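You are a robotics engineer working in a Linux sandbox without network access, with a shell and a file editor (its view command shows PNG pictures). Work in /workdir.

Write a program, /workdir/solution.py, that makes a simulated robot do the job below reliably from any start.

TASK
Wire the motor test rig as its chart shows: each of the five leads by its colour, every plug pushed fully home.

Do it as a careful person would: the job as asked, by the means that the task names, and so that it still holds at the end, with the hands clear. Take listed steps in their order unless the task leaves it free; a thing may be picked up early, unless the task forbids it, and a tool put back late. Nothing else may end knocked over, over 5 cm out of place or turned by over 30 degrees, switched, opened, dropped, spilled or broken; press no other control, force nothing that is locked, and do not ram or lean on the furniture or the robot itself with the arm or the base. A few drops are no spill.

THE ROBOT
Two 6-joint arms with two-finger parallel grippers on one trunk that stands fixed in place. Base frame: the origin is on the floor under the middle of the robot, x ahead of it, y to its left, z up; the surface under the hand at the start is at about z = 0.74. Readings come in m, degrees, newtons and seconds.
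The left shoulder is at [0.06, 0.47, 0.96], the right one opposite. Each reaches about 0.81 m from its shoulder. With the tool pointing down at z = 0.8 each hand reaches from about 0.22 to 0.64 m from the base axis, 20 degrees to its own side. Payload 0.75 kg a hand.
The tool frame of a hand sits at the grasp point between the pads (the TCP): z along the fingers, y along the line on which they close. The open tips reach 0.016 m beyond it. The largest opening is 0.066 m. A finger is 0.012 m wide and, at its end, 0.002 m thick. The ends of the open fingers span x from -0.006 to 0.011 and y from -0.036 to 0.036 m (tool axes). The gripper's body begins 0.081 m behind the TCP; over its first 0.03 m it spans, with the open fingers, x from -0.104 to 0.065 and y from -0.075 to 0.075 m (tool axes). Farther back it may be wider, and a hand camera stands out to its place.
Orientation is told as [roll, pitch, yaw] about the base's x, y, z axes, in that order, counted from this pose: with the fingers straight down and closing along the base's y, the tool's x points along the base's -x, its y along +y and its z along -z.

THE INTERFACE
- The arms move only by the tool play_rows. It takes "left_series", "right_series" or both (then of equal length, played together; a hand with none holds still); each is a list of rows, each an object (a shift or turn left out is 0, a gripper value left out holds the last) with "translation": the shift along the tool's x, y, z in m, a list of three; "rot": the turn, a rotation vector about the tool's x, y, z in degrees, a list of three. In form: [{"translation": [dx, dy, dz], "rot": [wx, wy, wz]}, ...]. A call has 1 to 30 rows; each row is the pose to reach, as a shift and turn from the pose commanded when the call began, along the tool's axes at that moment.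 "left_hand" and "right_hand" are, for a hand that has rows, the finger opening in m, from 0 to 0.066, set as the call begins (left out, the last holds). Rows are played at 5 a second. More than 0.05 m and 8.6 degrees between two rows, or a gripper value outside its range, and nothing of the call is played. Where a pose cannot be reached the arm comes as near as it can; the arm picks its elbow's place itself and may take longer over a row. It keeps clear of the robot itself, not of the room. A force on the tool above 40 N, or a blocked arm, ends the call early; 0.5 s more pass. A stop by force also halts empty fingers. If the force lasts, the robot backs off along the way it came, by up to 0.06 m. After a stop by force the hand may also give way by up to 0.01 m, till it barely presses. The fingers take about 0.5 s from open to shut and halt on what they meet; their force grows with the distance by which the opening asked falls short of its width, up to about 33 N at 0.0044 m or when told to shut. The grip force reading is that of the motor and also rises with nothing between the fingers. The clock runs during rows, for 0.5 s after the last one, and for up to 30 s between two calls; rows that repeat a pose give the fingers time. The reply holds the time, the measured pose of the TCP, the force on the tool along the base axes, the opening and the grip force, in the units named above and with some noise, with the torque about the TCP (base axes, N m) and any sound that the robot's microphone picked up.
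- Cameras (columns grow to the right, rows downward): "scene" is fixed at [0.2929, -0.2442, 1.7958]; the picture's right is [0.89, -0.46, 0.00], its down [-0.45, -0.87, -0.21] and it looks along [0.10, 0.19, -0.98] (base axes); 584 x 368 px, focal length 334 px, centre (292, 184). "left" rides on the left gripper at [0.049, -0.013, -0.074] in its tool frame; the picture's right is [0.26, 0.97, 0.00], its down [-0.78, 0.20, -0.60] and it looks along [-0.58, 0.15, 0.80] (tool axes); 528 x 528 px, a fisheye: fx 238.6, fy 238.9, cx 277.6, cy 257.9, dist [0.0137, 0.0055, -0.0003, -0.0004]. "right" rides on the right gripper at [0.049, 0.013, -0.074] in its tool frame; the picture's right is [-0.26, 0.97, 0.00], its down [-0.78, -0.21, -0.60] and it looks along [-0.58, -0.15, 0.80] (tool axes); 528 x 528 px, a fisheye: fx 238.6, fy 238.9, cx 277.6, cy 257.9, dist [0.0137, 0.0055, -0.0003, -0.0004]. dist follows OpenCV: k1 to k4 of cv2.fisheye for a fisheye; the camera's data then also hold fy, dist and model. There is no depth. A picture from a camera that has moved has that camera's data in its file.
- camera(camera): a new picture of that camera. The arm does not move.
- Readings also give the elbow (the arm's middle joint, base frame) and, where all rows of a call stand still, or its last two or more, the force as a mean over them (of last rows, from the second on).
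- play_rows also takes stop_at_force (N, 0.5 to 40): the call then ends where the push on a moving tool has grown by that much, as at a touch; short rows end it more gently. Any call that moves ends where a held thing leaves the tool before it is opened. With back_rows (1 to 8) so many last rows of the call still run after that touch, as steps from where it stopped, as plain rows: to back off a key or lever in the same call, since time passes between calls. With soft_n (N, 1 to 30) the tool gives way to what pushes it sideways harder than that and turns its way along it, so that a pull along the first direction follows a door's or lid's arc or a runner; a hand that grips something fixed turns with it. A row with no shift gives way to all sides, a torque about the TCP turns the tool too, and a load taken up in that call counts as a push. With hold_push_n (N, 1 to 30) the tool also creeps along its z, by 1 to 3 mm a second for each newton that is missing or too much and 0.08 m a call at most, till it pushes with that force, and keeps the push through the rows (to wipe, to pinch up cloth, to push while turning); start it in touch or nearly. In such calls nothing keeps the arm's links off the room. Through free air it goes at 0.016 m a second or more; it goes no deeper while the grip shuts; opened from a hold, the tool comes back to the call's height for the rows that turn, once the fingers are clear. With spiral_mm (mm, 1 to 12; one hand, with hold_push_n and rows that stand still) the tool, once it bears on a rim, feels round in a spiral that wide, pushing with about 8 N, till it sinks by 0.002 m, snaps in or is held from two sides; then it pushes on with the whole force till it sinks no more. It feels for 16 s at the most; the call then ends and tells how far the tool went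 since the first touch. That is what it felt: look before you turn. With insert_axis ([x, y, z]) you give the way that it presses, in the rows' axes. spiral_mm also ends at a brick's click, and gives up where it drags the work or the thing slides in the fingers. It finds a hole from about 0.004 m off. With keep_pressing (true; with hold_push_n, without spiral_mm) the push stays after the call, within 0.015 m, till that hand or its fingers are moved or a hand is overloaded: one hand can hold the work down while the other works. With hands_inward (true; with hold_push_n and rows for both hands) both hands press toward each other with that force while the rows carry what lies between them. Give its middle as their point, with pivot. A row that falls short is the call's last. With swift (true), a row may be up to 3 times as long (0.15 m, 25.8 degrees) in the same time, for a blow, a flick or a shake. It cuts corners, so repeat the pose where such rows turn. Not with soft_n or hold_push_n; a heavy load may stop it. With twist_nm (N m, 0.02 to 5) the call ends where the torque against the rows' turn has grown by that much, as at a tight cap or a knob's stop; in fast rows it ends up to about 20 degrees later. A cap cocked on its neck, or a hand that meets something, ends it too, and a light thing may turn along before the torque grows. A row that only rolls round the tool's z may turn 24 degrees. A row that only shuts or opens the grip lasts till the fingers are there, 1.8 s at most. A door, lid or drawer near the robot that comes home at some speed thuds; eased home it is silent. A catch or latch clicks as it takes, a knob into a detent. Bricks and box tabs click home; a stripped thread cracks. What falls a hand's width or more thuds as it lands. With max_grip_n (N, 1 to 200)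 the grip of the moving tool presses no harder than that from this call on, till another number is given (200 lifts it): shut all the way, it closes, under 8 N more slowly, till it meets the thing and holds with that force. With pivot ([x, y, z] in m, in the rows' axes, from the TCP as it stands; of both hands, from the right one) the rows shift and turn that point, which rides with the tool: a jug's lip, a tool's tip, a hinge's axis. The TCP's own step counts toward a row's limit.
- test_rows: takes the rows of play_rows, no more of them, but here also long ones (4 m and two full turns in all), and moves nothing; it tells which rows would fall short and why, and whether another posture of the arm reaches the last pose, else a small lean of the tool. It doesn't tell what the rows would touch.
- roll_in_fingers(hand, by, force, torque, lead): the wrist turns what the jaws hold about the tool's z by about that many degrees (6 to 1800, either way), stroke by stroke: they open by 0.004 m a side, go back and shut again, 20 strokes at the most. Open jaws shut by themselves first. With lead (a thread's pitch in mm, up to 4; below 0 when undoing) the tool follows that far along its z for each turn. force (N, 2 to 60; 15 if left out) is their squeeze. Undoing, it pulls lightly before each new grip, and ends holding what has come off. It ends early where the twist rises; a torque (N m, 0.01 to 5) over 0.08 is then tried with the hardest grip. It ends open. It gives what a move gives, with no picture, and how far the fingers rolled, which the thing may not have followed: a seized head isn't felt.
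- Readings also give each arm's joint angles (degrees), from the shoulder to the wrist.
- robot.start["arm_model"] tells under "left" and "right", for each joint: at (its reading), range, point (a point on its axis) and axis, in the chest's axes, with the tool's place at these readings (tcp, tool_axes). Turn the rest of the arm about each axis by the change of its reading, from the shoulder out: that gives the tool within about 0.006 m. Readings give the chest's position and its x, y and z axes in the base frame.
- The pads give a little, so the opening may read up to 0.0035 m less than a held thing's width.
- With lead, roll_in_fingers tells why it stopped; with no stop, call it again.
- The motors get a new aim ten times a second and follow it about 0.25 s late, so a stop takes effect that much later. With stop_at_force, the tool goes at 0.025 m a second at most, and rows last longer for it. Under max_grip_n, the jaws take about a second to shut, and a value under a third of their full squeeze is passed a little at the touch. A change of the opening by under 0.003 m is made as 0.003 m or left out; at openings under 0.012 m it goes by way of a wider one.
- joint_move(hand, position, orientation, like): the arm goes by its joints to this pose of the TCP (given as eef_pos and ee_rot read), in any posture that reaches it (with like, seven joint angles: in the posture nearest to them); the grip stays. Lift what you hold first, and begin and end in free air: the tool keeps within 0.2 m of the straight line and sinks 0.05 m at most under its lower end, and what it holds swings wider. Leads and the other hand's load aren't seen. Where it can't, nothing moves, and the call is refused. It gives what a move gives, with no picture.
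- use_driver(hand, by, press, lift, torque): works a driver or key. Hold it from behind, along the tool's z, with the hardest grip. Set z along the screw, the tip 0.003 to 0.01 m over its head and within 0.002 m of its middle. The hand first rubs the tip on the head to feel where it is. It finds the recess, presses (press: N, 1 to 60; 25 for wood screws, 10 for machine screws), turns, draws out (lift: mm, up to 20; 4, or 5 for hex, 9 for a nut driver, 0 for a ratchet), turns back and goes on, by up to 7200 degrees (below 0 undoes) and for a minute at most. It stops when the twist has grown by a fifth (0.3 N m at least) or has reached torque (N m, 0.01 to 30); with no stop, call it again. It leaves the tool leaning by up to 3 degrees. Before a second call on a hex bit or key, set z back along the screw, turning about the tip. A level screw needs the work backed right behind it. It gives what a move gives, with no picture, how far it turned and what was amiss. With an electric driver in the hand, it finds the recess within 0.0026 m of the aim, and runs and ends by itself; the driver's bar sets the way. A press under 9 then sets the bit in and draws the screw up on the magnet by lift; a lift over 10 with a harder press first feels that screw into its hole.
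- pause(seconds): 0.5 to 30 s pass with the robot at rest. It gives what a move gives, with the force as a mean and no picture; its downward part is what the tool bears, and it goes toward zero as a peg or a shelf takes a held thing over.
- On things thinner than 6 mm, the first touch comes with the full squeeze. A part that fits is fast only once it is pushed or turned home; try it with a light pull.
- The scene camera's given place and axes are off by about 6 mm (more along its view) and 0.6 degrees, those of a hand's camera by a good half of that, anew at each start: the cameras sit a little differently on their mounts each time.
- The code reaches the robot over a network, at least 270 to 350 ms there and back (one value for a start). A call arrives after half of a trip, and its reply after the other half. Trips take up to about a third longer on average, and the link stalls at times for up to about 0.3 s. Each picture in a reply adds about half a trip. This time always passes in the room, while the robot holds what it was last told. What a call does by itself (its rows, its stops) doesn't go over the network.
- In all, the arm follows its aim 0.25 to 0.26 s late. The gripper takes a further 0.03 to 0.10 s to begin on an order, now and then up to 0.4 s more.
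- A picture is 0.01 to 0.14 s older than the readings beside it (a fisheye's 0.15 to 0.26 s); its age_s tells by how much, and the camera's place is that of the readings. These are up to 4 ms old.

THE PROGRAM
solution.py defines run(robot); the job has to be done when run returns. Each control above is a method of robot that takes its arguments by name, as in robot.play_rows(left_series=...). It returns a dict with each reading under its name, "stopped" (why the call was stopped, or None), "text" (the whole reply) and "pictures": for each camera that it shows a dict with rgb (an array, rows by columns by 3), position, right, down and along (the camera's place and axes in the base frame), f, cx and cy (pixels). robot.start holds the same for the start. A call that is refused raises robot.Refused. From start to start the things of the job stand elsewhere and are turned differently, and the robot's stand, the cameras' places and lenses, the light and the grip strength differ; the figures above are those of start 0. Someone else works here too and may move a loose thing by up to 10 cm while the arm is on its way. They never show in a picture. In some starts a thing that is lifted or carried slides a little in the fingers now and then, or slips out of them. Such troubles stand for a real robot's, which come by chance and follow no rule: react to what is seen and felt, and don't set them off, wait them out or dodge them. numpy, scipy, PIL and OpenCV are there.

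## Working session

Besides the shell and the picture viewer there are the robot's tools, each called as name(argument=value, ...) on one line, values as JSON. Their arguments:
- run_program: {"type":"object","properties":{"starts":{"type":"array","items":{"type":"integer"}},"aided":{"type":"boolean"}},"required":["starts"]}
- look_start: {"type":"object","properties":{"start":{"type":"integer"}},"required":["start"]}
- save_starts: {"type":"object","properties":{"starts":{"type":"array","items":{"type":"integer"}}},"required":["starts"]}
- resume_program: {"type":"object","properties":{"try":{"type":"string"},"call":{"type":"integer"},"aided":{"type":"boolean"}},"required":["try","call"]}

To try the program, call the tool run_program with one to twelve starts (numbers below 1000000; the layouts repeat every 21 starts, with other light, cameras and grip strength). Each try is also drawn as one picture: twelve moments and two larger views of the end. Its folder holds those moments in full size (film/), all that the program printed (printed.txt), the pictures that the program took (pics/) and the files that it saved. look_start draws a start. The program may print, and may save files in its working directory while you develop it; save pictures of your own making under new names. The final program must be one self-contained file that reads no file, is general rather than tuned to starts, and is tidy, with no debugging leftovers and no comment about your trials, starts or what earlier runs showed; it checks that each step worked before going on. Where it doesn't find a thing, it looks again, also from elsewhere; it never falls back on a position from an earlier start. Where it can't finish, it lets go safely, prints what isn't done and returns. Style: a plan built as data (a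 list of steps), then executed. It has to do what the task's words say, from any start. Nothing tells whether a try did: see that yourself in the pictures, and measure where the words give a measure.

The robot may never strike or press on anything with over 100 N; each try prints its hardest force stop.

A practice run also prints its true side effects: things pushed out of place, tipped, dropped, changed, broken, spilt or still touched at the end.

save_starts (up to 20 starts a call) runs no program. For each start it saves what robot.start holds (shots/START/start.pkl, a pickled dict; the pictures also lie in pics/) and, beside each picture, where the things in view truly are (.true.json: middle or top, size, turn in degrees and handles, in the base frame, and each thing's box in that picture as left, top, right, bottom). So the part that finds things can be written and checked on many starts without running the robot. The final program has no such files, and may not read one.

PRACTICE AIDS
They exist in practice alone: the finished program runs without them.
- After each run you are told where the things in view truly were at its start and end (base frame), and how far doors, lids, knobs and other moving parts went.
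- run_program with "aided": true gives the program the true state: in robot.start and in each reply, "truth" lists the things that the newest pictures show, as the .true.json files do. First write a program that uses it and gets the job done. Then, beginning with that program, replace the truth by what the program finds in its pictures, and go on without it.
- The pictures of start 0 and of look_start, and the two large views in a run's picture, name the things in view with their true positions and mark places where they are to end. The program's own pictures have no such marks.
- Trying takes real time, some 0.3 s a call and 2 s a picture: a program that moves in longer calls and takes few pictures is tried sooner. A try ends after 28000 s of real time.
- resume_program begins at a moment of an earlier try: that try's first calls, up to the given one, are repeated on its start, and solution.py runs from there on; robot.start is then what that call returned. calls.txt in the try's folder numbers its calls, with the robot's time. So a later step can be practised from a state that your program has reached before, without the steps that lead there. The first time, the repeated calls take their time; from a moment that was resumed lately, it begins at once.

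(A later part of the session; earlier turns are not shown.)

```bash
cd /workdir; cat dev/parts/30_cal* 
```

```text
# ---------------------------------------------------------------- seeing the rig and the fingers

RADIAL = np.array([about_x(k * np.pi / 10)[:, 1] for k in range(20)])


def rig_outline():
    """The rims of the sockets and the borders of the framed face plates."""
    parts = [([SOCKET_X, y, SOCKET_Z] + SOCKET_RADIUS * RADIAL, RADIAL) for y in SOCKET_Y]
    for left, right in FRAMED_PLATES:
        for z, up in zip(PLATE_Z, (1, -1)):
            parts.append((np.linspace([0, left - 0.006, z], [0, right + 0.006, z], 24), np.tile([0, 0, up], (24, 1))))
        for y, inward in ((left, -1), (right, 1)):
            parts.append((np.linspace([0, y, 0.01], [0, y, 0.064], 9), np.tile([0, inward, 0], (9, 1))))
    points, lighter = (np.vstack(column).astype(float) for column in zip(*parts))
    return Outline(points, np.cross(lighter, [1, 0, 0]), lighter)


RIG_OUTLINE = rig_outline()


def plate_image(view):
    """Light where the grey plates are; sockets of any colour, frames and the mat are darker."""
    return gaussian_filter(view.rgb.min(2).astype(np.float32), 0.6)


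def find_discs(view, depth):
    """Dark discs on the upright plane x = depth: their (y, z) on it and their pixels."""
    cell = 0.0015
    z, y = np.meshgrid(SOCKET_Z + np.arange(0.09, -0.09, -cell), np.arange(0.55, -0.55, -cell), indexing="ij")
    pixels = view.project(np.stack([np.full_like(z, depth), y, z], -1))
    image = np.log(sample(plate_image(view), pixels) + 8)

    def mean_over(mask):
        return cv2.filter2D(image, -1, (mask / mask.sum()).astype(np.float32))

    score = np.zeros_like(image)
    for radius in (0.0088, 0.0107, 0.013):
        half = int(1.45 * radius / cell) + 1
        dy, dx = np.mgrid[-half:half + 1, -half:half + 1]
        distance, angle = np.hypot(dx, dy) * cell / radius, np.arctan2(dy, dx)
        disc, ring = (distance > 0.3) & (distance < 0.85), (distance > 1.1) & (distance < 1.45)
        whole = mean_over(disc)
        sectors = [np.cos(angle - k * np.pi / 4) > 0.92 for k in range(8)]
        steps = [mean_over(ring & s) - np.maximum(mean_over(disc & s), whole) for s in sectors]
        score = np.maximum(score, np.min(steps, 0))
    score = cv2.GaussianBlur(score, (0, 0), 1)
    peaks = (score == cv2.dilate(score, np.ones((13, 13)))) & (score > 0.2)
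    return np.stack([y[peaks], z[peaks]], 1), pixels[peaks]


def match_sockets(view, depth, window):
    """Ways to lay the row's pattern over the discs: a score and {socket: pixel} for each."""
    places, pixels = find_discs(view, depth)
    rgb = cv2.blur(view.rgb, (5, 5)).astype(float)[pixels[:, 1].astype(int), pixels[:, 0].astype(int)]
    red = rgb[:, 0] > 1.5 * rgb[:, 1] + 5
    rows = []
    for a, b in np.argwhere(places[:, None, 0] - places[None, :, 0] > 0.03):
        span = places[b] - places[a]
        if abs(span[1]) > 0.15 * abs(span[0]) + 0.002:
            continue
        scale = span[0] / (SOCKET_Y[None] - SOCKET_Y[:, None] + 1e-9)
        for i, j in np.argwhere((scale > 0.82) & (scale < 1.22) & (abs(places[a, 0] - SOCKET_Y) < window)[:, None]):
            row = places[a] + span * ((SOCKET_Y - SOCKET_Y[i]) / (SOCKET_Y[j] - SOCKET_Y[i]))[:, None]
            gaps = np.linalg.norm(row[:, None] - places[None], axis=2)
            nearest, fit = gaps.argmin(1), np.clip(1 - (gaps.min(1) / 0.008) ** 2, 0, 1)
            score = fit @ np.where(red[nearest], np.where(np.arange(13) == RED_SOCKET, 3, -2), 1)
            rows.append((score, {k: pixels[nearest[k]] for k in np.flatnonzero(fit)}))
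    return rows


def distinct_rows(rows):
    """The best few rows, without those that mostly repeat a better one."""
    kept = []
    for score, row in sorted(rows, key=lambda row: -row[0])[:200]:
        repeats = (np.mean([k in other and np.linalg.norm(row[k] - other[k]) < 6 for k in row]) for other in kept)
        if score > 2.3 and max(repeats, default=0) < 0.7:
            kept.append(row)
    return kept[:10]


def shows_red_socket(view):
    pixels = view.project([SOCKET_X, SOCKET_Y[RED_SOCKET], SOCKET_Z] + 0.7 * SOCKET_RADIUS * RADIAL)
    red, green, _ = sample(view.rgb, pixels[None])[0].T.astype(float)
    return np.mean(red > 1.4 * green + 5) > 0.4


def locate_by_rig(view, tool, covariance):
    """Refine a hand's pose from its picture of the rig: the pose and the picture's information, or None."""
    mount, prior, image = tool.inverse() @ view.pose, np.linalg.inv(covariance), plate_image(view)
    doubt = np.sqrt(np.trace(covariance[:3, :3]))

    def moved(step):
        return view.at(tool.nudged(step) @ mount)

    def by_sockets(row):
        centres, step = np.array([[SOCKET_X, SOCKET_Y[k], SOCKET_Z] for k in row]), np.zeros(6)
        for scale in (30, 6, 1.5):
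            step = robust_fit(lambda x: (moved(x).project(centres) - list(row.values())).ravel(), step, 0, prior, scale)[0]
        return step

    def by_edges(step, reaches):
        """How many edge points agree in the end, less those that don't, then the step and its information."""
        def misses(x):
            return ((moved(x).project(RIG_OUTLINE.points[found]) - pixels[found]) * normals[found]).sum(1)

        for reach in reaches:
            found, pixels, normals = find_edges(moved(step), image, RIG_OUTLINE, reach)
            step, information, left_over = robust_fit(misses, step, 0, prior, 0.2 * reach)
        support = np.sum(np.where(np.abs(left_over) < 0.7, 1, -1))
        return support, robust_fit(misses, step, step, 0.02 * prior, 0.4, rounds=3)[0], information

    if doubt > 0.004:
        depths = (-0.04, 0, 0.04) if doubt > 0.03 else (0,)
        rows = distinct_rows([row for depth in depths for row in match_sockets(view, depth, 0.02 + 3 * doubt)])
        fits = sorted((by_edges(by_sockets(row), (4, 4, 3, 2, 2)) for row in rows), key=lambda fit: -fit[0])
    else:
        fits = [by_edges(np.zeros(6), (3, 2, 2))]
    if not fits or fits[0][0] < 20:
        return None
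    support, step, information = fits[0]
    rivalled = any(other[0] > 0.8 * support and np.linalg.norm(other[1][:3] - step[:3]) > 0.01 for other in fits[1:])
    if rivalled or (doubt > 0.05 and not shows_red_socket(moved(step))):
        return None
    return tool.nudged(step), 0.4 * information


# The edges round a fingertip in the tool frame: start, end, the way out of the finger, points to try.
FINGER_EDGES = (((0.0096, 0.0016, 0.016), (0.0158, 0.0145, -0.014), (1, 0.5, 0), 16),
                ((0.0096, 0, 0.016), (-0.0007, 0, 0.016), (0, -1, 0.3), 6),
                ((-0.0007, 0, 0.016), (-0.0036, 0, -0.014), (-0.3, -1, 0), 16))


def finger_outline(opening):
    parts = []
    for mirror in np.array([[1, -1, 1], [1, 1, 1]]):
        for start, end, lighter, count in FINGER_EDGES:
            along = np.subtract(end, start)
            points = start + along * np.linspace(0.15, 0.85, count)[:, None] + [0, opening / 2, 0]
            parts.append([v * mirror for v in (points, np.tile(along, (count, 1)), np.tile(lighter, (count, 1)))])
    return Outline(*(np.vstack(column).astype(float) for column in zip(*parts)))


def fit_mount(views, mount, opening):
    """Where the camera truly sits on its hand, from the outline of the open fingers; None if unclear."""
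    image = gaussian_filter(np.max([v.rgb[..., 1] for v in views], 0).astype(np.float32), 0.6)
    flattened = np.maximum(image, 0.3 * np.median(image[100:250, 150:400]))
    outline, prior = finger_outline(opening), np.diag(np.r_[[0.005] * 3, [0.003] * 3] ** -2.0)

    def moved(step):
        return views[0].at(mount.nudged(step))

    def contrast(step, width=0.0014):
        light, dark = (moved(step).project(outline.points + s * width * unit(outline.lighter)) for s in (1, -1))
        return np.log(sample(flattened, light[None]) / sample(flattened, dark[None])).clip(-0.4, 0.4).mean()

    def refined(step):
        for reach in (6, 4, 2):
            found, pixels, normals = find_edges(moved(step), image, outline, reach)
            step = robust_fit(lambda x: ((moved(x).project(outline.points) - pixels) * normals).sum(1)[found],
                              step, 0, prior, 0.2 * reach)[0]
        return step

    grid = np.mgrid[-0.012:0.0121:0.002, -0.012:0.0121:0.002, -0.015:0.0151:0.003].reshape(3, -1).T
    likely = sorted((np.r_[mount.R @ shift, 0, 0, 0] for shift in grid), key=contrast)[-8:]
    best = max(map(refined, likely), key=contrast)
    return mount.nudged(best) if contrast(best) > 0.32 else None


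class Calibration:
    """Turns joint readings into true tool poses in the rig's frame, and learns from each sight of the rig.

    Unknowns: the rig's place and heading; for each arm its joint offsets, the joints' give under
    the arm's weight, and a small shift and turn of the tool.
    """
    RIG_GUESS = np.array([0.53, 0.0, 0.74, 0.0])
    SPREAD = np.r_[0.04, 0.08, 0.004, 0.02,
                   np.tile(np.r_[0.012, 0.015, 0.02, 0.035, 0.035, 0.035, 0, 0.0015, 0.002, 0.012, 0.006, 0.004,
                                 [0.0025] * 3, [0.008] * 3], 2)] + 1e-9
    USUAL_LOAD = np.array([0, 5.5, 2.9, 0, 0, 0])
    UNMODELLED = np.diag(np.r_[[0.0006] * 3, [0.003] * 3] ** 2)

    def __init__(self):
        self.values = np.zeros(len(self.SPREAD))
        self.covariance = np.diag(self.SPREAD ** 2)
        self.sightings = []
        self.local = dict.fromkeys(HANDS)

    @staticmethod
    def block(hand):
        return slice(4, 22) if hand == "left" else slice(22, 40)

    def base(self):
        """The robot's base frame, as seen from the rig."""
        place = self.RIG_GUESS + self.values[:4]
        return Pose(place[:3], about_z(place[3])).inverse()

    def modelled(self, hand, q):
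        own, load = self.values[self.block(hand)], gravity_load(hand, q) - self.USUAL_LOAD
        return self.base() @ forward(hand, q + own[:6] + own[6:12] * load) @ Pose(own[12:15], turn(own[15:18]))

    def sensitivity(self, hand, q):
        pose, both = self.modelled(hand, q), np.kron(np.eye(2), self.base().R)
        joints = both @ jacobian(hand, q)
        result = np.zeros((6, len(self.values)))
        result[:3, :3] = -self.base().R
        result[:, 3] = -np.r_[-pose.p[1], pose.p[0], 0, 0, 0, 1]
        result[:, self.block(hand)] = np.hstack([joints, joints * (gravity_load(hand, q) - self.USUAL_LOAD),
                                                 np.kron(np.eye(2), pose.R)])
        return result

    def pose(self, hand, q):
        pose = self.modelled(hand, q)
        if self.local[hand] is None:
            return pose
        seen_at, correction = self.local[hand]
        return pose.nudged(correction * np.exp(-np.sum((q - seen_at) ** 2) / 0.5))

    def joints(self, hand, pose):
        """The readings at which the tool truly stands at this pose."""
        aim = pose
        for _ in range(3):
            q = inverse(hand, self.base().inverse() @ aim)
            aim = aim.nudged(self.pose(hand, q).step_to(pose).clip(-0.1, 0.1))
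        return inverse(hand, self.base().inverse() @ aim)

    def doubt(self, hand, q):
        sensitivity = self.sensitivity(hand, q)
        return sensitivity @ self.covariance @ sensitivity.T + 2 * self.UNMODELLED

    def learn(self, hand, q, pose, information):
        weight = np.linalg.solve(np.eye(6) + information @ self.UNMODELLED, information)
        self.sightings.append((hand, q, pose, weight))
        for _ in range(3 if len(self.sightings) < 8 else 1):
            total, pull = np.diag(self.SPREAD ** -2.0), -self.values / self.SPREAD ** 2
            for seen_hand, seen_q, seen_pose, seen_weight in self.sightings:
                miss = self.modelled(seen_hand, seen_q).step_to(seen_pose)
                sensitivity = self.sensitivity(seen_hand, seen_q)
                trust = 1 if seen_pose is pose else 1 / (1 + miss @ seen_weight @ miss / 30)
                total = total + trust * sensitivity.T @ seen_weight @ sensitivity
                pull = pull + trust * sensitivity.T @ seen_weight @ miss
            self.covariance = np.linalg.inv(total)
            self.values = self.values + self.covariance @ pull
        self.local[hand] = q, self.UNMODELLED @ weight @ self.modelled(hand, q).step_to(pose)
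```

```bash
cd /workdir; cat dev/parts/35_pl* dev/parts/37_*
```

```text
# ---------------------------------------------------------------- seeing the plugs

# A plug's frame: the origin in the middle of its body, x toward the pin.
BODY_END, PIN_TIP, TAIL_END, LYING_Z = 0.0133, 0.027, -0.021, 0.006
PIN_LENGTH = PIN_TIP - BODY_END

# Hues as (log red/green, log blue/green) against the mat's, and the mix of channels that shows each lead best.
HUES = {"red": (1.35, 0.08), "yellow": (0.55, -0.75), "blue": (-0.08, 0.7), "purple": (0.9, 0.9),
        "mat": (0, 0), "grey": (0.42, 0.18), "steel": (0.2, 0.36)}
TINTS = {"red": (1, -1, 0), "yellow": (0.6, 0.4, -1), "blue": (-0.3, -0.7, 1), "purple": (0.3, -1, 0.7),
         "black": (0, -1, 0)}


def plug_body():
    """The front and back rims of the body, a square with rounded corners."""
    angles = np.arange(48) * np.pi / 24
    section = np.stack([np.cos(angles), np.sin(angles)], 1)
    section *= 0.006 / np.linalg.norm(section, 3.6, axis=1, keepdims=True)
    return np.vstack([np.c_[np.full(48, x), section] for x in (BODY_END, -BODY_END)])


PLUG_BODY = plug_body()


def finger_blade(length):
    """The corners of the left finger's end in the tool frame, with the hand shut."""
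    back = np.linspace(0, length, 9)
    return np.vstack([np.c_[x, y, 0.016 - back] for x in (0.0096 + 0.21 * back, -0.0007 - 0.1 * back)
                      for y in (0 * back, 0.0016 + 0.43 * back)])


def finger_mask(view, opening):
    """The pixels that the fingers take up; the view is in the tool frame."""
    mask, blade = np.zeros(view.rgb.shape[:2], np.uint8), finger_blade(0.08)
    root = np.mgrid[-0.01:0.0281:0.019, 0.01:0.0461:0.012, -0.07:-0.0399:0.015].reshape(3, -1).T
    for side in (1, -1):
        for part in (blade, root):
            corners = view.project((part + [0, opening / 2, 0]) * [1, side, 1])
            cv2.fillConvexPoly(mask, cv2.convexHull(corners.round().astype(np.int32)), 1)
    return cv2.dilate(mask, np.ones((5, 5))).astype(np.float32)


class Photo:
    """A view, and how much each pixel shows of each lead, of the fingers and of the bare background."""

    def __init__(self, view, fingers):
        self.view, self.fingers = view, fingers
        rgb = cv2.GaussianBlur(view.rgb.astype(np.float32), (0, 0), 0.6)
        green = (rgb[..., 1] > 1.25 * rgb[..., 0] + 3) & (rgb[..., 1] > rgb[..., 2]) & (fingers == 0)
        mat = np.median(rgb[green], 0) if green.sum() > 500 else np.float32([85, 130, 103])
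        self.level = (rgb + 8) / (mat + 8)
        hue = np.log(self.level[..., ::2] / self.level[..., 1:2])
        near = {name: np.exp(-np.linalg.norm(hue - np.float32(h), axis=2) / 0.06) for name, h in HUES.items()}
        total = sum(near.values()) + 1e-30
        self.share = {name: near[name] / total * (1 - fingers) for name in CHART if name in near}
        weight = np.float32(green) + 1e-4
        around = cv2.GaussianBlur(self.level[..., 1] * weight, (0, 0), 10) / cv2.GaussianBlur(weight, (0, 0), 10)
        darker_than = 0.66 + 0.3 * near["grey"] / total
        dark = np.clip((darker_than - self.level[..., 1] / np.maximum(around, 0.35)) / 0.16, 0, 1)
        self.share["black"] = dark * (1 - fingers - sum(self.share.values()))
        self.leads = sum(self.share.values())
        self.bare = 1 - fingers - self.leads
        self.mat = self.bare * near["mat"] / total

    def edge_image(self, colour, inside):
        """Dark where this colour is, scaled by those of some pixels that show it."""
        tint = self.level @ np.float32(TINTS[colour])
        own = np.average(sample(tint, inside[None]), weights=sample(self.share[colour], inside[None]) + 1e-3)
        span = -own if colour == "black" else own
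        return np.clip(30 + 100 * (own - tint) / max(span, 0.1), 0, None)

    def unobscured(self, colour, outline):
        """Which points of an outline have neither a finger nor a lead of another colour at them."""
        others = self.fingers + sum(self.share[c] for c in CHART if c not in (colour, "black"))
        across = np.array([-0.001, 0, 0.001])[:, None, None] * unit(outline.lighter)
        return sample(others, self.view.project(outline.points + across)).max(0) < 0.5


def plug_outline(view, plug):
    """The body's silhouette in the plug's frame, without the part that the tail hides."""
    eye, pixels = plug.inverse().apply(view.pose.p), view.project(plug.apply(PLUG_BODY))
    hull = cv2.convexHull(pixels.astype(np.float32), returnPoints=False)[:, 0]
    starts, along = PLUG_BODY[hull], PLUG_BODY[np.roll(hull, -1)] - PLUG_BODY[hull]
    counts = np.maximum(np.linalg.norm(pixels[np.roll(hull, -1)] - pixels[hull], axis=1) // 1.5, 1).astype(int)
    fractions = np.concatenate([(np.arange(count) + 0.5) / count for count in counts])
    along = np.repeat(along, counts, 0)
    points = np.repeat(starts, counts, 0) + fractions[:, None] * along
    outward = np.cross(along, points - eye)
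    outward *= np.sign((outward * points).sum(1))[:, None]
    tail = np.linspace([-BODY_END - 0.001, 0, 0], [TAIL_END - 0.007, 0, 0], 12)
    clear = np.linalg.norm(np.cross(tail - eye, unit(points - eye)[:, None]), axis=2).min(1) > 0.0045
    return Outline(points[clear], along[clear], outward[clear])


def fit_plug(photos, colour, guess, spread, reaches=(4, 3, 2), usable=Photo.unobscured):
    """Fit a plug to its outline in some photos: its pose and the share of the outline in sight that agrees.

    spread tells how far it may lie from the guess, along and about its own axes. A seventh
    unknown is the fraction of a pixel by which its colour bleeds outward.
    """
    def moved(step):
        return guess @ Pose(step[:3], turn(step[3:6]))

    inside = guess.apply(np.linspace([-0.008, 0, 0.003], [0.008, 0, 0.003], 15))
    images = [photo.edge_image(colour, photo.view.project(inside)) for photo in photos]
    step, prior = np.zeros(7), np.diag(np.r_[spread, 0.15] ** -2)
    for reach in reaches:
        plug, edges, sought = moved(step), [], 0
        for photo, image in zip(photos, images):
            points, along, outward = plug_outline(photo.view, plug)
            placed = Outline(plug.apply(points), along @ plug.R.T, outward @ plug.R.T)
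            found, pixels, normals = find_edges(photo.view, image, placed, reach)
            wanted = usable(photo, colour, placed)
            found, sought = found & wanted, sought + max(wanted.sum(), 0.4 * len(points))
            edges.append((photo.view, points[found], pixels[found], normals[found]))

        def misses(x):
            return x[6] + np.concatenate([((view.project(moved(x).apply(points)) - pixels) * normals).sum(1)
                                          for view, points, pixels, normals in edges])

        step, _, left_over = robust_fit(misses, step, 0, prior, 0.25 * reach, rounds=3)
    return moved(step), np.sum(np.abs(left_over) < 0.7) / max(sought, 1)


def match_plug(photo, colour, plug, shifts=np.zeros((1, 3))):
    """How well a plug, shifted by each of shifts, fits a patch of its colour; hidden parts count for nothing."""
    points, _, outward = (column[::2] for column in plug_outline(photo.view, plug))
    inner, outer = np.vstack([points - 0.0018 * unit(outward), points * [0.8, 0.2, 0.2]]), points + 0.0025 * unit(outward)
    tail = np.linspace([-BODY_END - 0.003, 0, 0], [TAIL_END - 0.005, 0, 0], 6)
    nose = np.array([[BODY_END + x, y, -0.003] for x in (0.009, 0.012) for y in (-0.004, 0, 0.004)])

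    def mean(image, places):
        return sample(image, photo.view.project(plug.apply(places) + shifts[:, None])).mean(1)

    own = photo.share[colour]
    fill = own - 1.3 * photo.bare
    score = 0.75 * mean(fill, inner) + 0.25 * mean(fill, tail) - 0.7 * mean(own, outer) - 0.4 * mean(own, nose)
    return score - np.maximum(0.65 - mean(photo.mat, outer), 0) * 1.5 if colour == "black" else score


def lying(x, y, yaw, z=LYING_Z):
    return Pose([x, y, z], about_z(yaw))


def heading(plug):
    return np.arctan2(plug.R[1, 0], plug.R[0, 0])


MAT_CELL = 0.002
MAT = np.stack(np.meshgrid(np.arange(-0.37, -0.004, MAT_CELL), np.arange(-0.56, 0.56, MAT_CELL), [LYING_Z],
                           indexing="ij"), -1)[:, :, 0]
LYING_SPREAD = (0.004, 0.004, 0.0005, 0.05, 0.02, 0.15)
PROPPED_SPREAD = (0.008, 0.008, 0.008, 0.1, 0.15, 0.15)
CLOSE_SPREAD = (0.004, 0.004, 0.002, 0.1, 0.08, 0.1)
HELD_SPREAD = (0.0012, 0.0004, 0.001, 0.005, 0.045, 0.005)
SEATED_SPREAD = (0.003, 0.0008, 0.0006, 0.2, 0.02, 0.02)
ON_EDGE = Pose([0, 0, 0], about_x(np.pi / 4))  # a twisted lead may hold its plug like this
GRIPPED, GRIPPED_ON_EDGE = (0.0095, 0.0122), 0.017
SHIFTS = np.mgrid[-0.006:0.0061:0.002, -0.006:0.0061:0.002, 0:1].reshape(3, -1).T
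Sighting = namedtuple("Sighting", "colour pose score")


def mat_cell(plug):
    return tuple(np.clip((plug.p[:2] - MAT[0, 0, :2]) / MAT_CELL, 0, np.array(MAT.shape[:2]) - 1).astype(int))


def disc(diameter):
    size = int(round(diameter / MAT_CELL)) | 1
    return cv2.getStructuringElement(cv2.MORPH_ELLIPSE, (size, size))


def bar(yaw):
    """A filter the size of a plug's body, on the mat's cells."""
    along, across = np.tensordot(about_z(-yaw)[:2, :2], np.mgrid[-6:7, -6:7] * MAT_CELL, 1)
    inside = np.float32((np.abs(along) < 0.012) & (np.abs(across) < 0.005))
    return inside / inside.sum()


def mat_in_sight(view):
    """The pixels of the mat's cells, and which of these are in the picture and not seen too aslant."""
    pixels, offset = view.project(MAT), MAT - view.pose.p
    return pixels, view.covers(pixels) & (np.hypot(offset[..., 0], offset[..., 1]) < -1.9 * offset[..., 2])


def find_plugs(photo):
    """The loose plugs in a photo."""
    pixels, usable = mat_in_sight(photo.view)
    bare, sightings = sample(photo.bare, pixels), []
    for colour in CHART:
        own = sample(photo.share[colour], pixels)
        fill = (own - 1.3 * bare) * usable
        score = np.max([cv2.filter2D(fill, -1, bar(yaw)) for yaw in np.radians(np.arange(0, 180, 15))], 0)
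        score = cv2.GaussianBlur(score, (0, 0), 1) - cv2.blur(own, (21, 21))
        peaks = (score == cv2.dilate(score, disc(0.02))) & (score > 0.15)
        for x, y, _ in MAT[peaks][np.argsort(-score[peaks])[:8]]:
            sighting = plug_near(photo, colour, x, y)
            if sighting.score > 0.4 and not any(s.colour == colour and same_place(s.pose, sighting.pose) for s in sightings):
                sightings.append(sighting)
    return sightings


def same_place(plug, other):
    return np.linalg.norm(plug.p - other.p) < 0.015


def best_match(photo, colour, plug, yaws, shifts):
    """The best of a plug's poses when it is turned and shifted: (match, pose)."""
    plugs = [Pose(plug.p, about_z(yaw) @ plug.R) for yaw in np.radians(yaws)]
    scores = np.array([match_plug(photo, colour, turned, shifts) for turned in plugs])
    i, j = np.unravel_index(scores.argmax(), scores.shape)
    return scores[i, j], plugs[i].shifted(shifts[j])


def examine(photo, colour, guess, spread):
    """The plug that shows near a guess, scored by its patch of colour and by its outline."""
    guess = best_match(photo, colour, guess, (-10, -5, 0, 5, 10), SHIFTS * 0.7)[1]
    plug, agreement = fit_plug([photo], colour, guess, spread)
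    return Sighting(colour, plug, max(match_plug(photo, colour, plug)[0], 0) ** 0.5 * agreement)


def plug_near(photo, colour, x, y):
    """The likeliest plug at a spot of the mat, or above it on the line of sight, propped up by leads."""
    match, guess = best_match(photo, colour, lying(x, y, 0), range(0, 360, 15), SHIFTS)
    if match < 0.15:
        return Sighting(colour, guess, 0)
    best, eye = None, photo.view.pose.p
    for rise in (0, 0.009, 0.023, 0.04):
        raised = guess.shifted((eye - guess.p) * rise / (eye - guess.p)[2])
        start = best_match(photo, colour, raised, (-12, 0, 12, 168, 180, 192), SHIFTS * 1.3)[1]
        sighting = examine(photo, colour, start, PROPPED_SPREAD if rise else LYING_SPREAD)
        if not rise or (sighting.score > best.score + 0.15 and sighting.pose.p[2] > LYING_Z + 0.003):
            best = sighting
        if best.score > 0.6:
            break
    return best


def plug_from_close(photos, colour, guess):
    """A plug's pose from a photo above it and a close one, which together tell its height; None if they don't fit."""
    plug, agreement = fit_plug(photos, colour, guess, CLOSE_SPREAD)
    rolled, rival = fit_plug(photos, colour, Pose(guess.p, about_z(heading(guess))) @ ON_EDGE, CLOSE_SPREAD)
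    if rival > max(agreement + 0.05, 0.6):
        return rolled
    if plug.p[2] < LYING_Z + 0.0025 or agreement < 0.3:
        sight_line = plug.p - photos[-1].view.pose.p
        x, y, _ = plug.p + sight_line * (LYING_Z - plug.p[2]) / sight_line[2]
        flat = examine(photos[-1], colour, lying(x, y, heading(plug)), LYING_SPREAD)
        if flat.score > 0.3:
            return flat.pose
    return plug if agreement > 0.3 else None


def fit_held_plug(photo, colour, guess, opening):
    """Fit a plug between the fingers; the photo and the poses are in the tool frame."""
    def clear_of_fingers(photo, colour, outline):
        depths = np.arange(-0.02, 0.03 if colour == "black" else 0.0001, 0.001)
        probes = outline.points[:, None] + unit(outline.points - photo.view.pose.p)[:, None] * depths[:, None]
        x, y, back = probes[..., 0], np.abs(probes[..., 1]), 0.016 - probes[..., 2]
        return ~np.any((back > -0.0007) & (x < 0.0103 + 0.21 * back) & (x > -0.0014 - 0.1 * back) & (y > opening / 2), 1)

    photo.level **= 1.3 if colour == "black" else 0.7  # evens out the light and shade on the plug
    roll = ON_EDGE if opening > GRIPPED[1] + 0.001 else Pose([0, 0, 0], np.eye(3))
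    plug, agreement = fit_plug([photo], colour, guess @ roll, HELD_SPREAD, (7, 5, 3, 2, 2), clear_of_fingers)
    return plug @ roll.inverse(), agreement


def plug_at(socket, depth, roll=0.0):
    """A plug in line with a socket, its pin this deep inside."""
    return Pose([SOCKET_X - PIN_TIP + depth, SOCKET_Y[socket], HOLE_Z], about_x(roll))


def is_loose(view, sighting):
    """False for what would lie inside the rig, or in line with one of the lead's sockets."""
    ray = unit(sighting.pose.p - view.pose.p)
    misses = [np.cross(plug_at(socket, 0.011).p - view.pose.p, ray) for socket in SOCKETS_OF[sighting.colour]]
    return sighting.pose.p[0] < -0.005 and np.linalg.norm(misses, axis=1).min() > 0.012


def pin_depth(photo, socket):
    """How deep a plug of the chart's colour sits in a socket: 0 if the bare plate shows instead, None if unclear."""
    places = plug_at(socket, PIN_LENGTH).apply([[[x, y, 0] for x in (-0.012, -0.009, -0.006) for y in (-out, out)]
                                                for out in (0.002, 0.012)])
    own, beside = sample(plate_image(photo.view), photo.view.project(places))
    if np.median(own) > 0.8 * beside.max() and np.mean(sample(photo.bare, photo.view.project(places))) > 0.7:
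        return 0
    fits = [fit_plug([photo], WIRING[socket], plug_at(socket, depth), SEATED_SPREAD) for depth in (PIN_LENGTH, 0.009, 0.004)]
    plug, agreement = max(fits, key=lambda fit: fit[1] + 30 * fit[0].p[0])
    return plug.p[0] + PIN_TIP - SOCKET_X if agreement > 0.35 else None


# ---------------------------------------------------------------- seeing the leads

LEAD_LENGTH, LEAD_RADIUS, LEAD_STEP = 0.41, 0.0022, 0.008
FLEXES = np.mgrid[-1:2, -1:2, -1:2].reshape(3, -1).T * np.array([0.13, 0.3, 0.6])[:, None, None]


def showing(photos, images, points):
    """What each photo's image holds at these points; NaN where they are out of its sight."""
    values = []
    for photo, image in zip(photos, images):
        pixels = photo.view.project(points.reshape(-1, points.shape[-2], 3))
        in_sight = photo.view.covers(pixels) & (sample(photo.fingers, pixels) < 0.5)
        values.append(np.where(in_sight, sample(image, pixels), np.nan).reshape(points.shape[:-1]))
    return np.array(values)


def trace_lead(photos, colour, plug, length):
    """Follow a lead from a plug's tail through space by a beam search: its points, and how surely each is seen."""
    def evidence(photo):
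        own = cv2.GaussianBlur(photo.share[colour], (0, 0), 1.5)
        return np.maximum(np.log(own + 0.08) + 1, -0.4 - 1.1 * photo.bare)

    images, flexes = [evidence(photo) for photo in photos], FLEXES.reshape(-1, 3)
    paths = plug.apply([TAIL_END, 0, 0]) + np.mgrid[-1:2, -1:2, -1:2].reshape(3, -1, 1).transpose(1, 2, 0) * 0.003
    ways, totals = np.tile(-plug.R[:, 0], (len(paths), 1)), np.zeros(len(paths))
    for _ in range(int(length / LEAD_STEP)):
        points = paths[:, -1:] + LEAD_STEP * unit(ways[:, None] + flexes)
        points[..., 2] = np.maximum(points[..., 2], LEAD_RADIUS)
        turned = unit(points - paths[:, -1:])
        seen = np.nansum(showing(photos, images, points), 0) / len(photos) ** 0.5
        retraced = np.any(np.linalg.norm(paths[:, :-4] - paths[:, -1:], axis=2) < LEAD_STEP, 1)
        seen[retraced] = np.minimum(seen[retraced], -0.5)
        scores = (totals[:, None] + seen - 4 * ((turned - ways[:, None]) ** 2).sum(2)).ravel()
        order = np.argsort(-scores)[:4000]
        cells = np.c_[points.reshape(-1, 3) / 0.0015, turned.reshape(-1, 3) / 0.25][order].round()
        kept = order[np.sort(np.unique(cells, axis=0, return_index=True)[1])[:300]]
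        paths = np.hstack([paths[kept // len(flexes)], points.reshape(-1, 1, 3)[kept]])
        ways, totals = turned.reshape(-1, 3)[kept], scores[kept]
    own = showing(photos, [photo.share[colour] for photo in photos], paths[0])
    return paths[0], np.sum(own > 0.5, 0) / np.maximum(np.isfinite(own).sum(0), 3)


def taken_by_others(photos, colour, points):
    """Which points lie in a lead of another colour, as every photo that has them in sight agrees."""
    images = [cv2.dilate(photo.leads - photo.share[colour], np.ones((3, 3))) for photo in photos]
    return ~np.any(showing(photos, images, points) < 0.4, 0)


def caught_lead(view, colour, plug, opening):
    """Whether another coloured lead runs from the camera's side of the fingers in between them (tool frame)."""
    def area(*parts):
        mask = np.zeros(view.rgb.shape[:2], np.uint8)
        for part in parts:
            cv2.fillConvexPoly(mask, cv2.convexHull(view.project(part).round().astype(np.int32)), 1)
        return cv2.erode(mask, np.ones((9, 9))) > 0

    def top(*ends):
        return plug.apply([[x, y, LYING_Z] for x in ends for y in (-0.008, 0.008)])

    photo, blade = Photo(view, np.zeros(view.rgb.shape[:2], np.float32)), finger_blade(0.04) + [0, opening / 2 + 0.003, 0]
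    near_side = area(blade, blade * [1, -1, 1], top(-0.016, -0.006))
    gap = area(np.vstack([top(0), [-0.005, 0.004, -0.02], [-0.005, -0.004, -0.02]]))
    for other in set(CHART) - {colour, "black"}:
        patch = np.uint8(photo.share[other] * (photo.level.max(2) > 0.3) > 0.5)
        pieces = cv2.connectedComponents(cv2.erode(patch, np.ones((3, 3))))[1]
        if np.any(np.intersect1d(pieces[near_side], pieces[gap])):
            return True
    return False
```

```bash
cd /workdir; cat dev/parts/40_arm*
```

```text
# ---------------------------------------------------------------- moving an arm

class Setback(Exception):
    """A step didn't work out this time."""


class Halted(Setback):
    """A move was refused, or ended before its last row."""


# Corners of the gripper in the tool frame, and the rig's tiers, the chart and a shelf as boxes in the rig's frame.
GRIPPER = np.array([[x, side * y, z] for side in (1, -1) for x, y, z in (
    (-0.104, 0.028, -0.081), (-0.104, 0.028, -0.14), (-0.06, 0.028, -0.081), (-0.035, 0.075, -0.081),
    (0.045, 0.075, -0.081), (0.068, 0.03, -0.068), (0.085, 0.03, -0.11), (0.022, 0.045, -0.035),
    (-0.005, 0.025, -0.03), (-0.008, 0.04, -0.06))])
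OBSTACLES = np.array([[[-1, -1, -1], [1, 1, 0]], [[0, -0.335, 0], [1, 0.335, 0.078]], [[0.045, -0.335, 0], [1, 0.335, 0.14]],
                      [[0.15, -1, 0], [1, 1, 1]], [[-0.02, -1, 0.3], [1, -0.2, 1]]])
TRAVEL_HEIGHT = 0.1
WAIST_TORQUE = 7.0  # N m; under more the soft waist trails so far that the arm counts as blocked


def clearance(tool):
    points = tool.apply(GRIPPER)[:, None]
    return np.maximum(OBSTACLES[:, 0] - points, points - OBSTACLES[:, 1]).max(2).min()


class Arm:
    """One arm, moved by true tool poses in the rig's frame, with its sag and friction made up for."""

    def __init__(self, robot, hand, calibration):
        self.robot, self.hand, self.calibration = robot, hand, calibration
        self.load = None  # the plug in the fingers, with its pose in the tool frame
        self.snapped = False
        self.aim_high = 0.0  # by how much this hand's pins have found the holes above where it aimed
        self.note(robot.start)
        self.given_mount = read_pose(robot.start, hand).inverse() @ View(robot.start["pictures"][hand]).pose
        self.mount = self.given_mount
        self.lag_error = np.zeros((2, 6))
        self.command, self.in_step = self.q, False

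    def note(self, reply):
        self.q = inverse(self.hand, read_pose(reply, self.hand))
        self.opening = reply[self.hand + "_opening"]
        self.snapped |= "snap" in reply["text"]

    def call(self, control, **arguments):
        try:
            reply = control(**arguments)
        except self.robot.Refused as refusal:
            raise Halted(f"refused: {refusal}") from refusal
        self.note(reply)
        if reply["stopped"] or "out of reach" in reply["text"]:
            self.command, self.in_step = self.q - self.lags(self.q).mean(0), False
            raise Halted(reply["stopped"] or "a pose is out of reach")

    @property
    def pose(self):
        return self.calibration.pose(self.hand, self.q)

    def joints(self, pose):
        return self.calibration.joints(self.hand, pose)

    def lags(self, q):
        """By how much each joint rests beyond its command after turning up (row 0) or down (row 1)."""
        shoulder = 0.2 + 0.26 * gravity_load(self.hand, q)[1]
        usual = [[-0.12, 0.25, -0.05, -0.2, -0.22, -0.2], [0.2, shoulder, 0.8, 0.35, 0.32, 0.2]]
        return np.radians(usual) + self.lag_error

    def jump(self, pose):
        """Go by the robot's own joint move, after which the commanded pose is known exactly."""
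        q = self.joints(pose)
        command = q - self.lags(q).mean(0)
        aim = forward(self.hand, command)
        angles = Rotation.from_matrix(aim.R @ DOWN).as_euler("xyz", degrees=True)
        self.call(self.robot.joint_move, hand=self.hand, position=aim.p.tolist(), orientation=angles.tolist(),
                  like=np.insert(np.degrees(command), 2, 0).tolist())
        self.command, self.in_step = command, True

    def play(self, commands, opening=None):
        """Play joint commands as rows; long steps between them are split."""
        series, last = [], self.command
        for command in np.clip(commands, *(JOINT_RANGE + [-0.03, 0.03]).T):
            step = forward(self.hand, last).step_to(forward(self.hand, command))
            parts = 1 + int(max(np.linalg.norm(step[:3]) / 0.043, np.linalg.norm(step[3:]) / 0.13))
            series += list(np.linspace(last, command, parts + 1)[1:])
            last = command
        fingers = {} if opening is None else {self.hand + "_hand": opening}
        for first in range(0, len(series), 30):
            here, batch = forward(self.hand, self.command).inverse(), series[first:first + 30]
            steps = [here @ forward(self.hand, command) for command in batch]
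            rows = [{"translation": s.p.tolist(), "rot": np.degrees(turn_of(s.R)).tolist()} for s in steps]
            self.call(self.robot.play_rows, **{self.hand + "_series": rows}, **fingers)
            self.command = batch[-1]

    def follow(self, path, opening=None):
        """Lead the joints through these readings."""
        start, lag, last, commands = self.q, self.q - self.command, self.q, []
        heading = np.zeros(6)
        for q in path:
            moving = np.abs(q - last) > np.radians(0.03)
            heading, last = np.where(moving, np.sign(q - last), heading), np.where(moving, q, last)
            up, down = self.lags(q)
            commands.append(q - np.where(heading > 0, up, np.where(heading < 0, down, lag)))
        self.play(commands + commands[-1:], opening)
        return start, heading

    def strain(self, pose):
        """How awkward a pose is for this arm: 0 is easy, infinity out of reach or too near something."""
        if clearance(pose) < 0.004:
            return np.inf
        q = self.joints(pose)
        span, bend = np.linalg.norm(wrist_of(self.hand, q)), np.degrees(q[4])
        if span > 0.587 or bend < 11 or not within_range(q):
            return np.inf
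        return (max(span - 0.55, 0) / 0.025) ** 2 + (max(24 - bend, 0) / 9) ** 2

    def line(self, start, goal, stride):
        step = start.step_to(goal)
        count = 1 + int(max(np.linalg.norm(step[:3]) / stride, np.linalg.norm(step[3:]) / (5 * stride)))
        return [self.joints(start.nudged(step * k / count)) for k in range(1, count + 1)]

    def transit(self, start, goal):
        """The wrist goes straight and turns joint by joint; the path arches if the hand would dip."""
        first, last = self.joints(start), self.joints(goal)
        count = 2 + int(max(np.linalg.norm(goal.p - start.p) / 0.028, np.abs(last - first).max() / 0.11))
        eased = (1 - np.cos(np.linspace(0, np.pi, count + 1)[1:])) / 2
        near, far = wrist_of(self.hand, first), wrist_of(self.hand, last)
        room, height = min(0.02, clearance(start), clearance(goal)), min(start.p[2], goal.p[2], TRAVEL_HEIGHT)
        for arch in (0, 0.015, 0.03, 0.05, 0.08):
            bulge = np.array([-0.7 * arch, 0, arch])
            path = [np.r_[reach_for(self.hand, near + t * (far - near) + np.sin(np.pi * t) * bulge),
                          (first + t * (last - first))[3:]] for t in eased]
            poses = [self.calibration.pose(self.hand, q) for q in path]
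            if all(clearance(pose) > room - 0.002 and pose.p[2] > height - 0.008 for pose in poses):
                break
        return path

    def travel(self, pose, opening=None):
        """Go up, across over the plugs and leads, and down to a pose."""
        if not self.in_step:
            self.glide(self.pose.shifted([0, 0, max(TRAVEL_HEIGHT + 0.02 - self.pose.p[2], 0)]), stride=0.02)
            self.jump(self.pose.shifted([-0.01, 0, 0.01]))
        here = self.pose
        start, goal = (end.shifted([0, 0, max(TRAVEL_HEIGHT - end.p[2], 0)]) for end in (here, pose))
        self.follow(self.line(here, start, 0.02) + self.transit(start, goal) + self.line(goal, pose, 0.012), opening)

    def glide(self, *poses, stride=0.008, opening=None):
        """Go through these poses on straight lines."""
        return self.follow([q for ends in zip((self.pose,) + poses, poses) for q in self.line(*ends, stride)], opening)

    def settle(self, pose):
        """Glide to a pose in free air, and learn how the joints lag."""
        start, heading = self.glide(pose, stride=0.004)
        surprise = (self.q - self.command - self.lags(self.q)).clip(-0.006, 0.006)
        moved = (self.q - start) * heading > np.radians(0.15)
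        self.lag_error += 0.5 * surprise * np.array([moved & (heading > 0), moved & (heading < 0)])
        self.lag_error = self.lag_error.clip(-0.02, 0.02)

    def press(self, pose, point, force, rows=3):
        """Aim at a pose with the joints wound up so that a point of the tool pushes along +x with this force.

        What the waist can't bear is pushed along the arm instead, and so partly sideways.
        """
        q = self.joints(pose)
        tool, push = forward(self.hand, q), self.calibration.base().R.T @ [force, 0, 0]
        lever = tool.apply(point) - shoulder_of(self.hand)
        torque = np.cross(lever, push)[2]
        push[1] += (np.clip(torque, -WAIST_TORQUE, WAIST_TORQUE) - torque) / lever[0]
        wrench = np.r_[push, np.cross(tool.R @ point, push)]
        up, down = self.lags(q)
        lag = np.where(self.joints(pose.shifted([0.002, 0, 0])) > q, up, down) if force else (up + down) / 2
        command = q - lag + jacobian(self.hand, q).T @ wrench / STIFFNESS
        self.play([*np.linspace(self.command, command, rows + 1)[1:], command])

    def grip(self, opening):
        self.play([self.command] * 3, opening)

    def photograph(self):
        """A picture, and the joint readings at which it was taken."""
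        view = View(self.robot.camera(camera=self.hand)["pictures"][self.hand])
        self.q = inverse(self.hand, view.pose @ self.given_mount.inverse())
        return view, self.q

    def look(self):
        """Take a picture, calibrate on the rig if it shows, and return the photo in the rig's frame."""
        view, q = self.photograph()
        self.sight(view, q)
        return Photo(view.at(self.pose @ self.mount), finger_mask(view.at(self.mount), self.opening))

    def sight(self, view, q):
        tool = self.calibration.modelled(self.hand, q)
        located = locate_by_rig(view.at(tool @ self.mount), tool, self.calibration.doubt(self.hand, q))
        if located:
            self.calibration.learn(self.hand, q, *located)
        return located is not None
```

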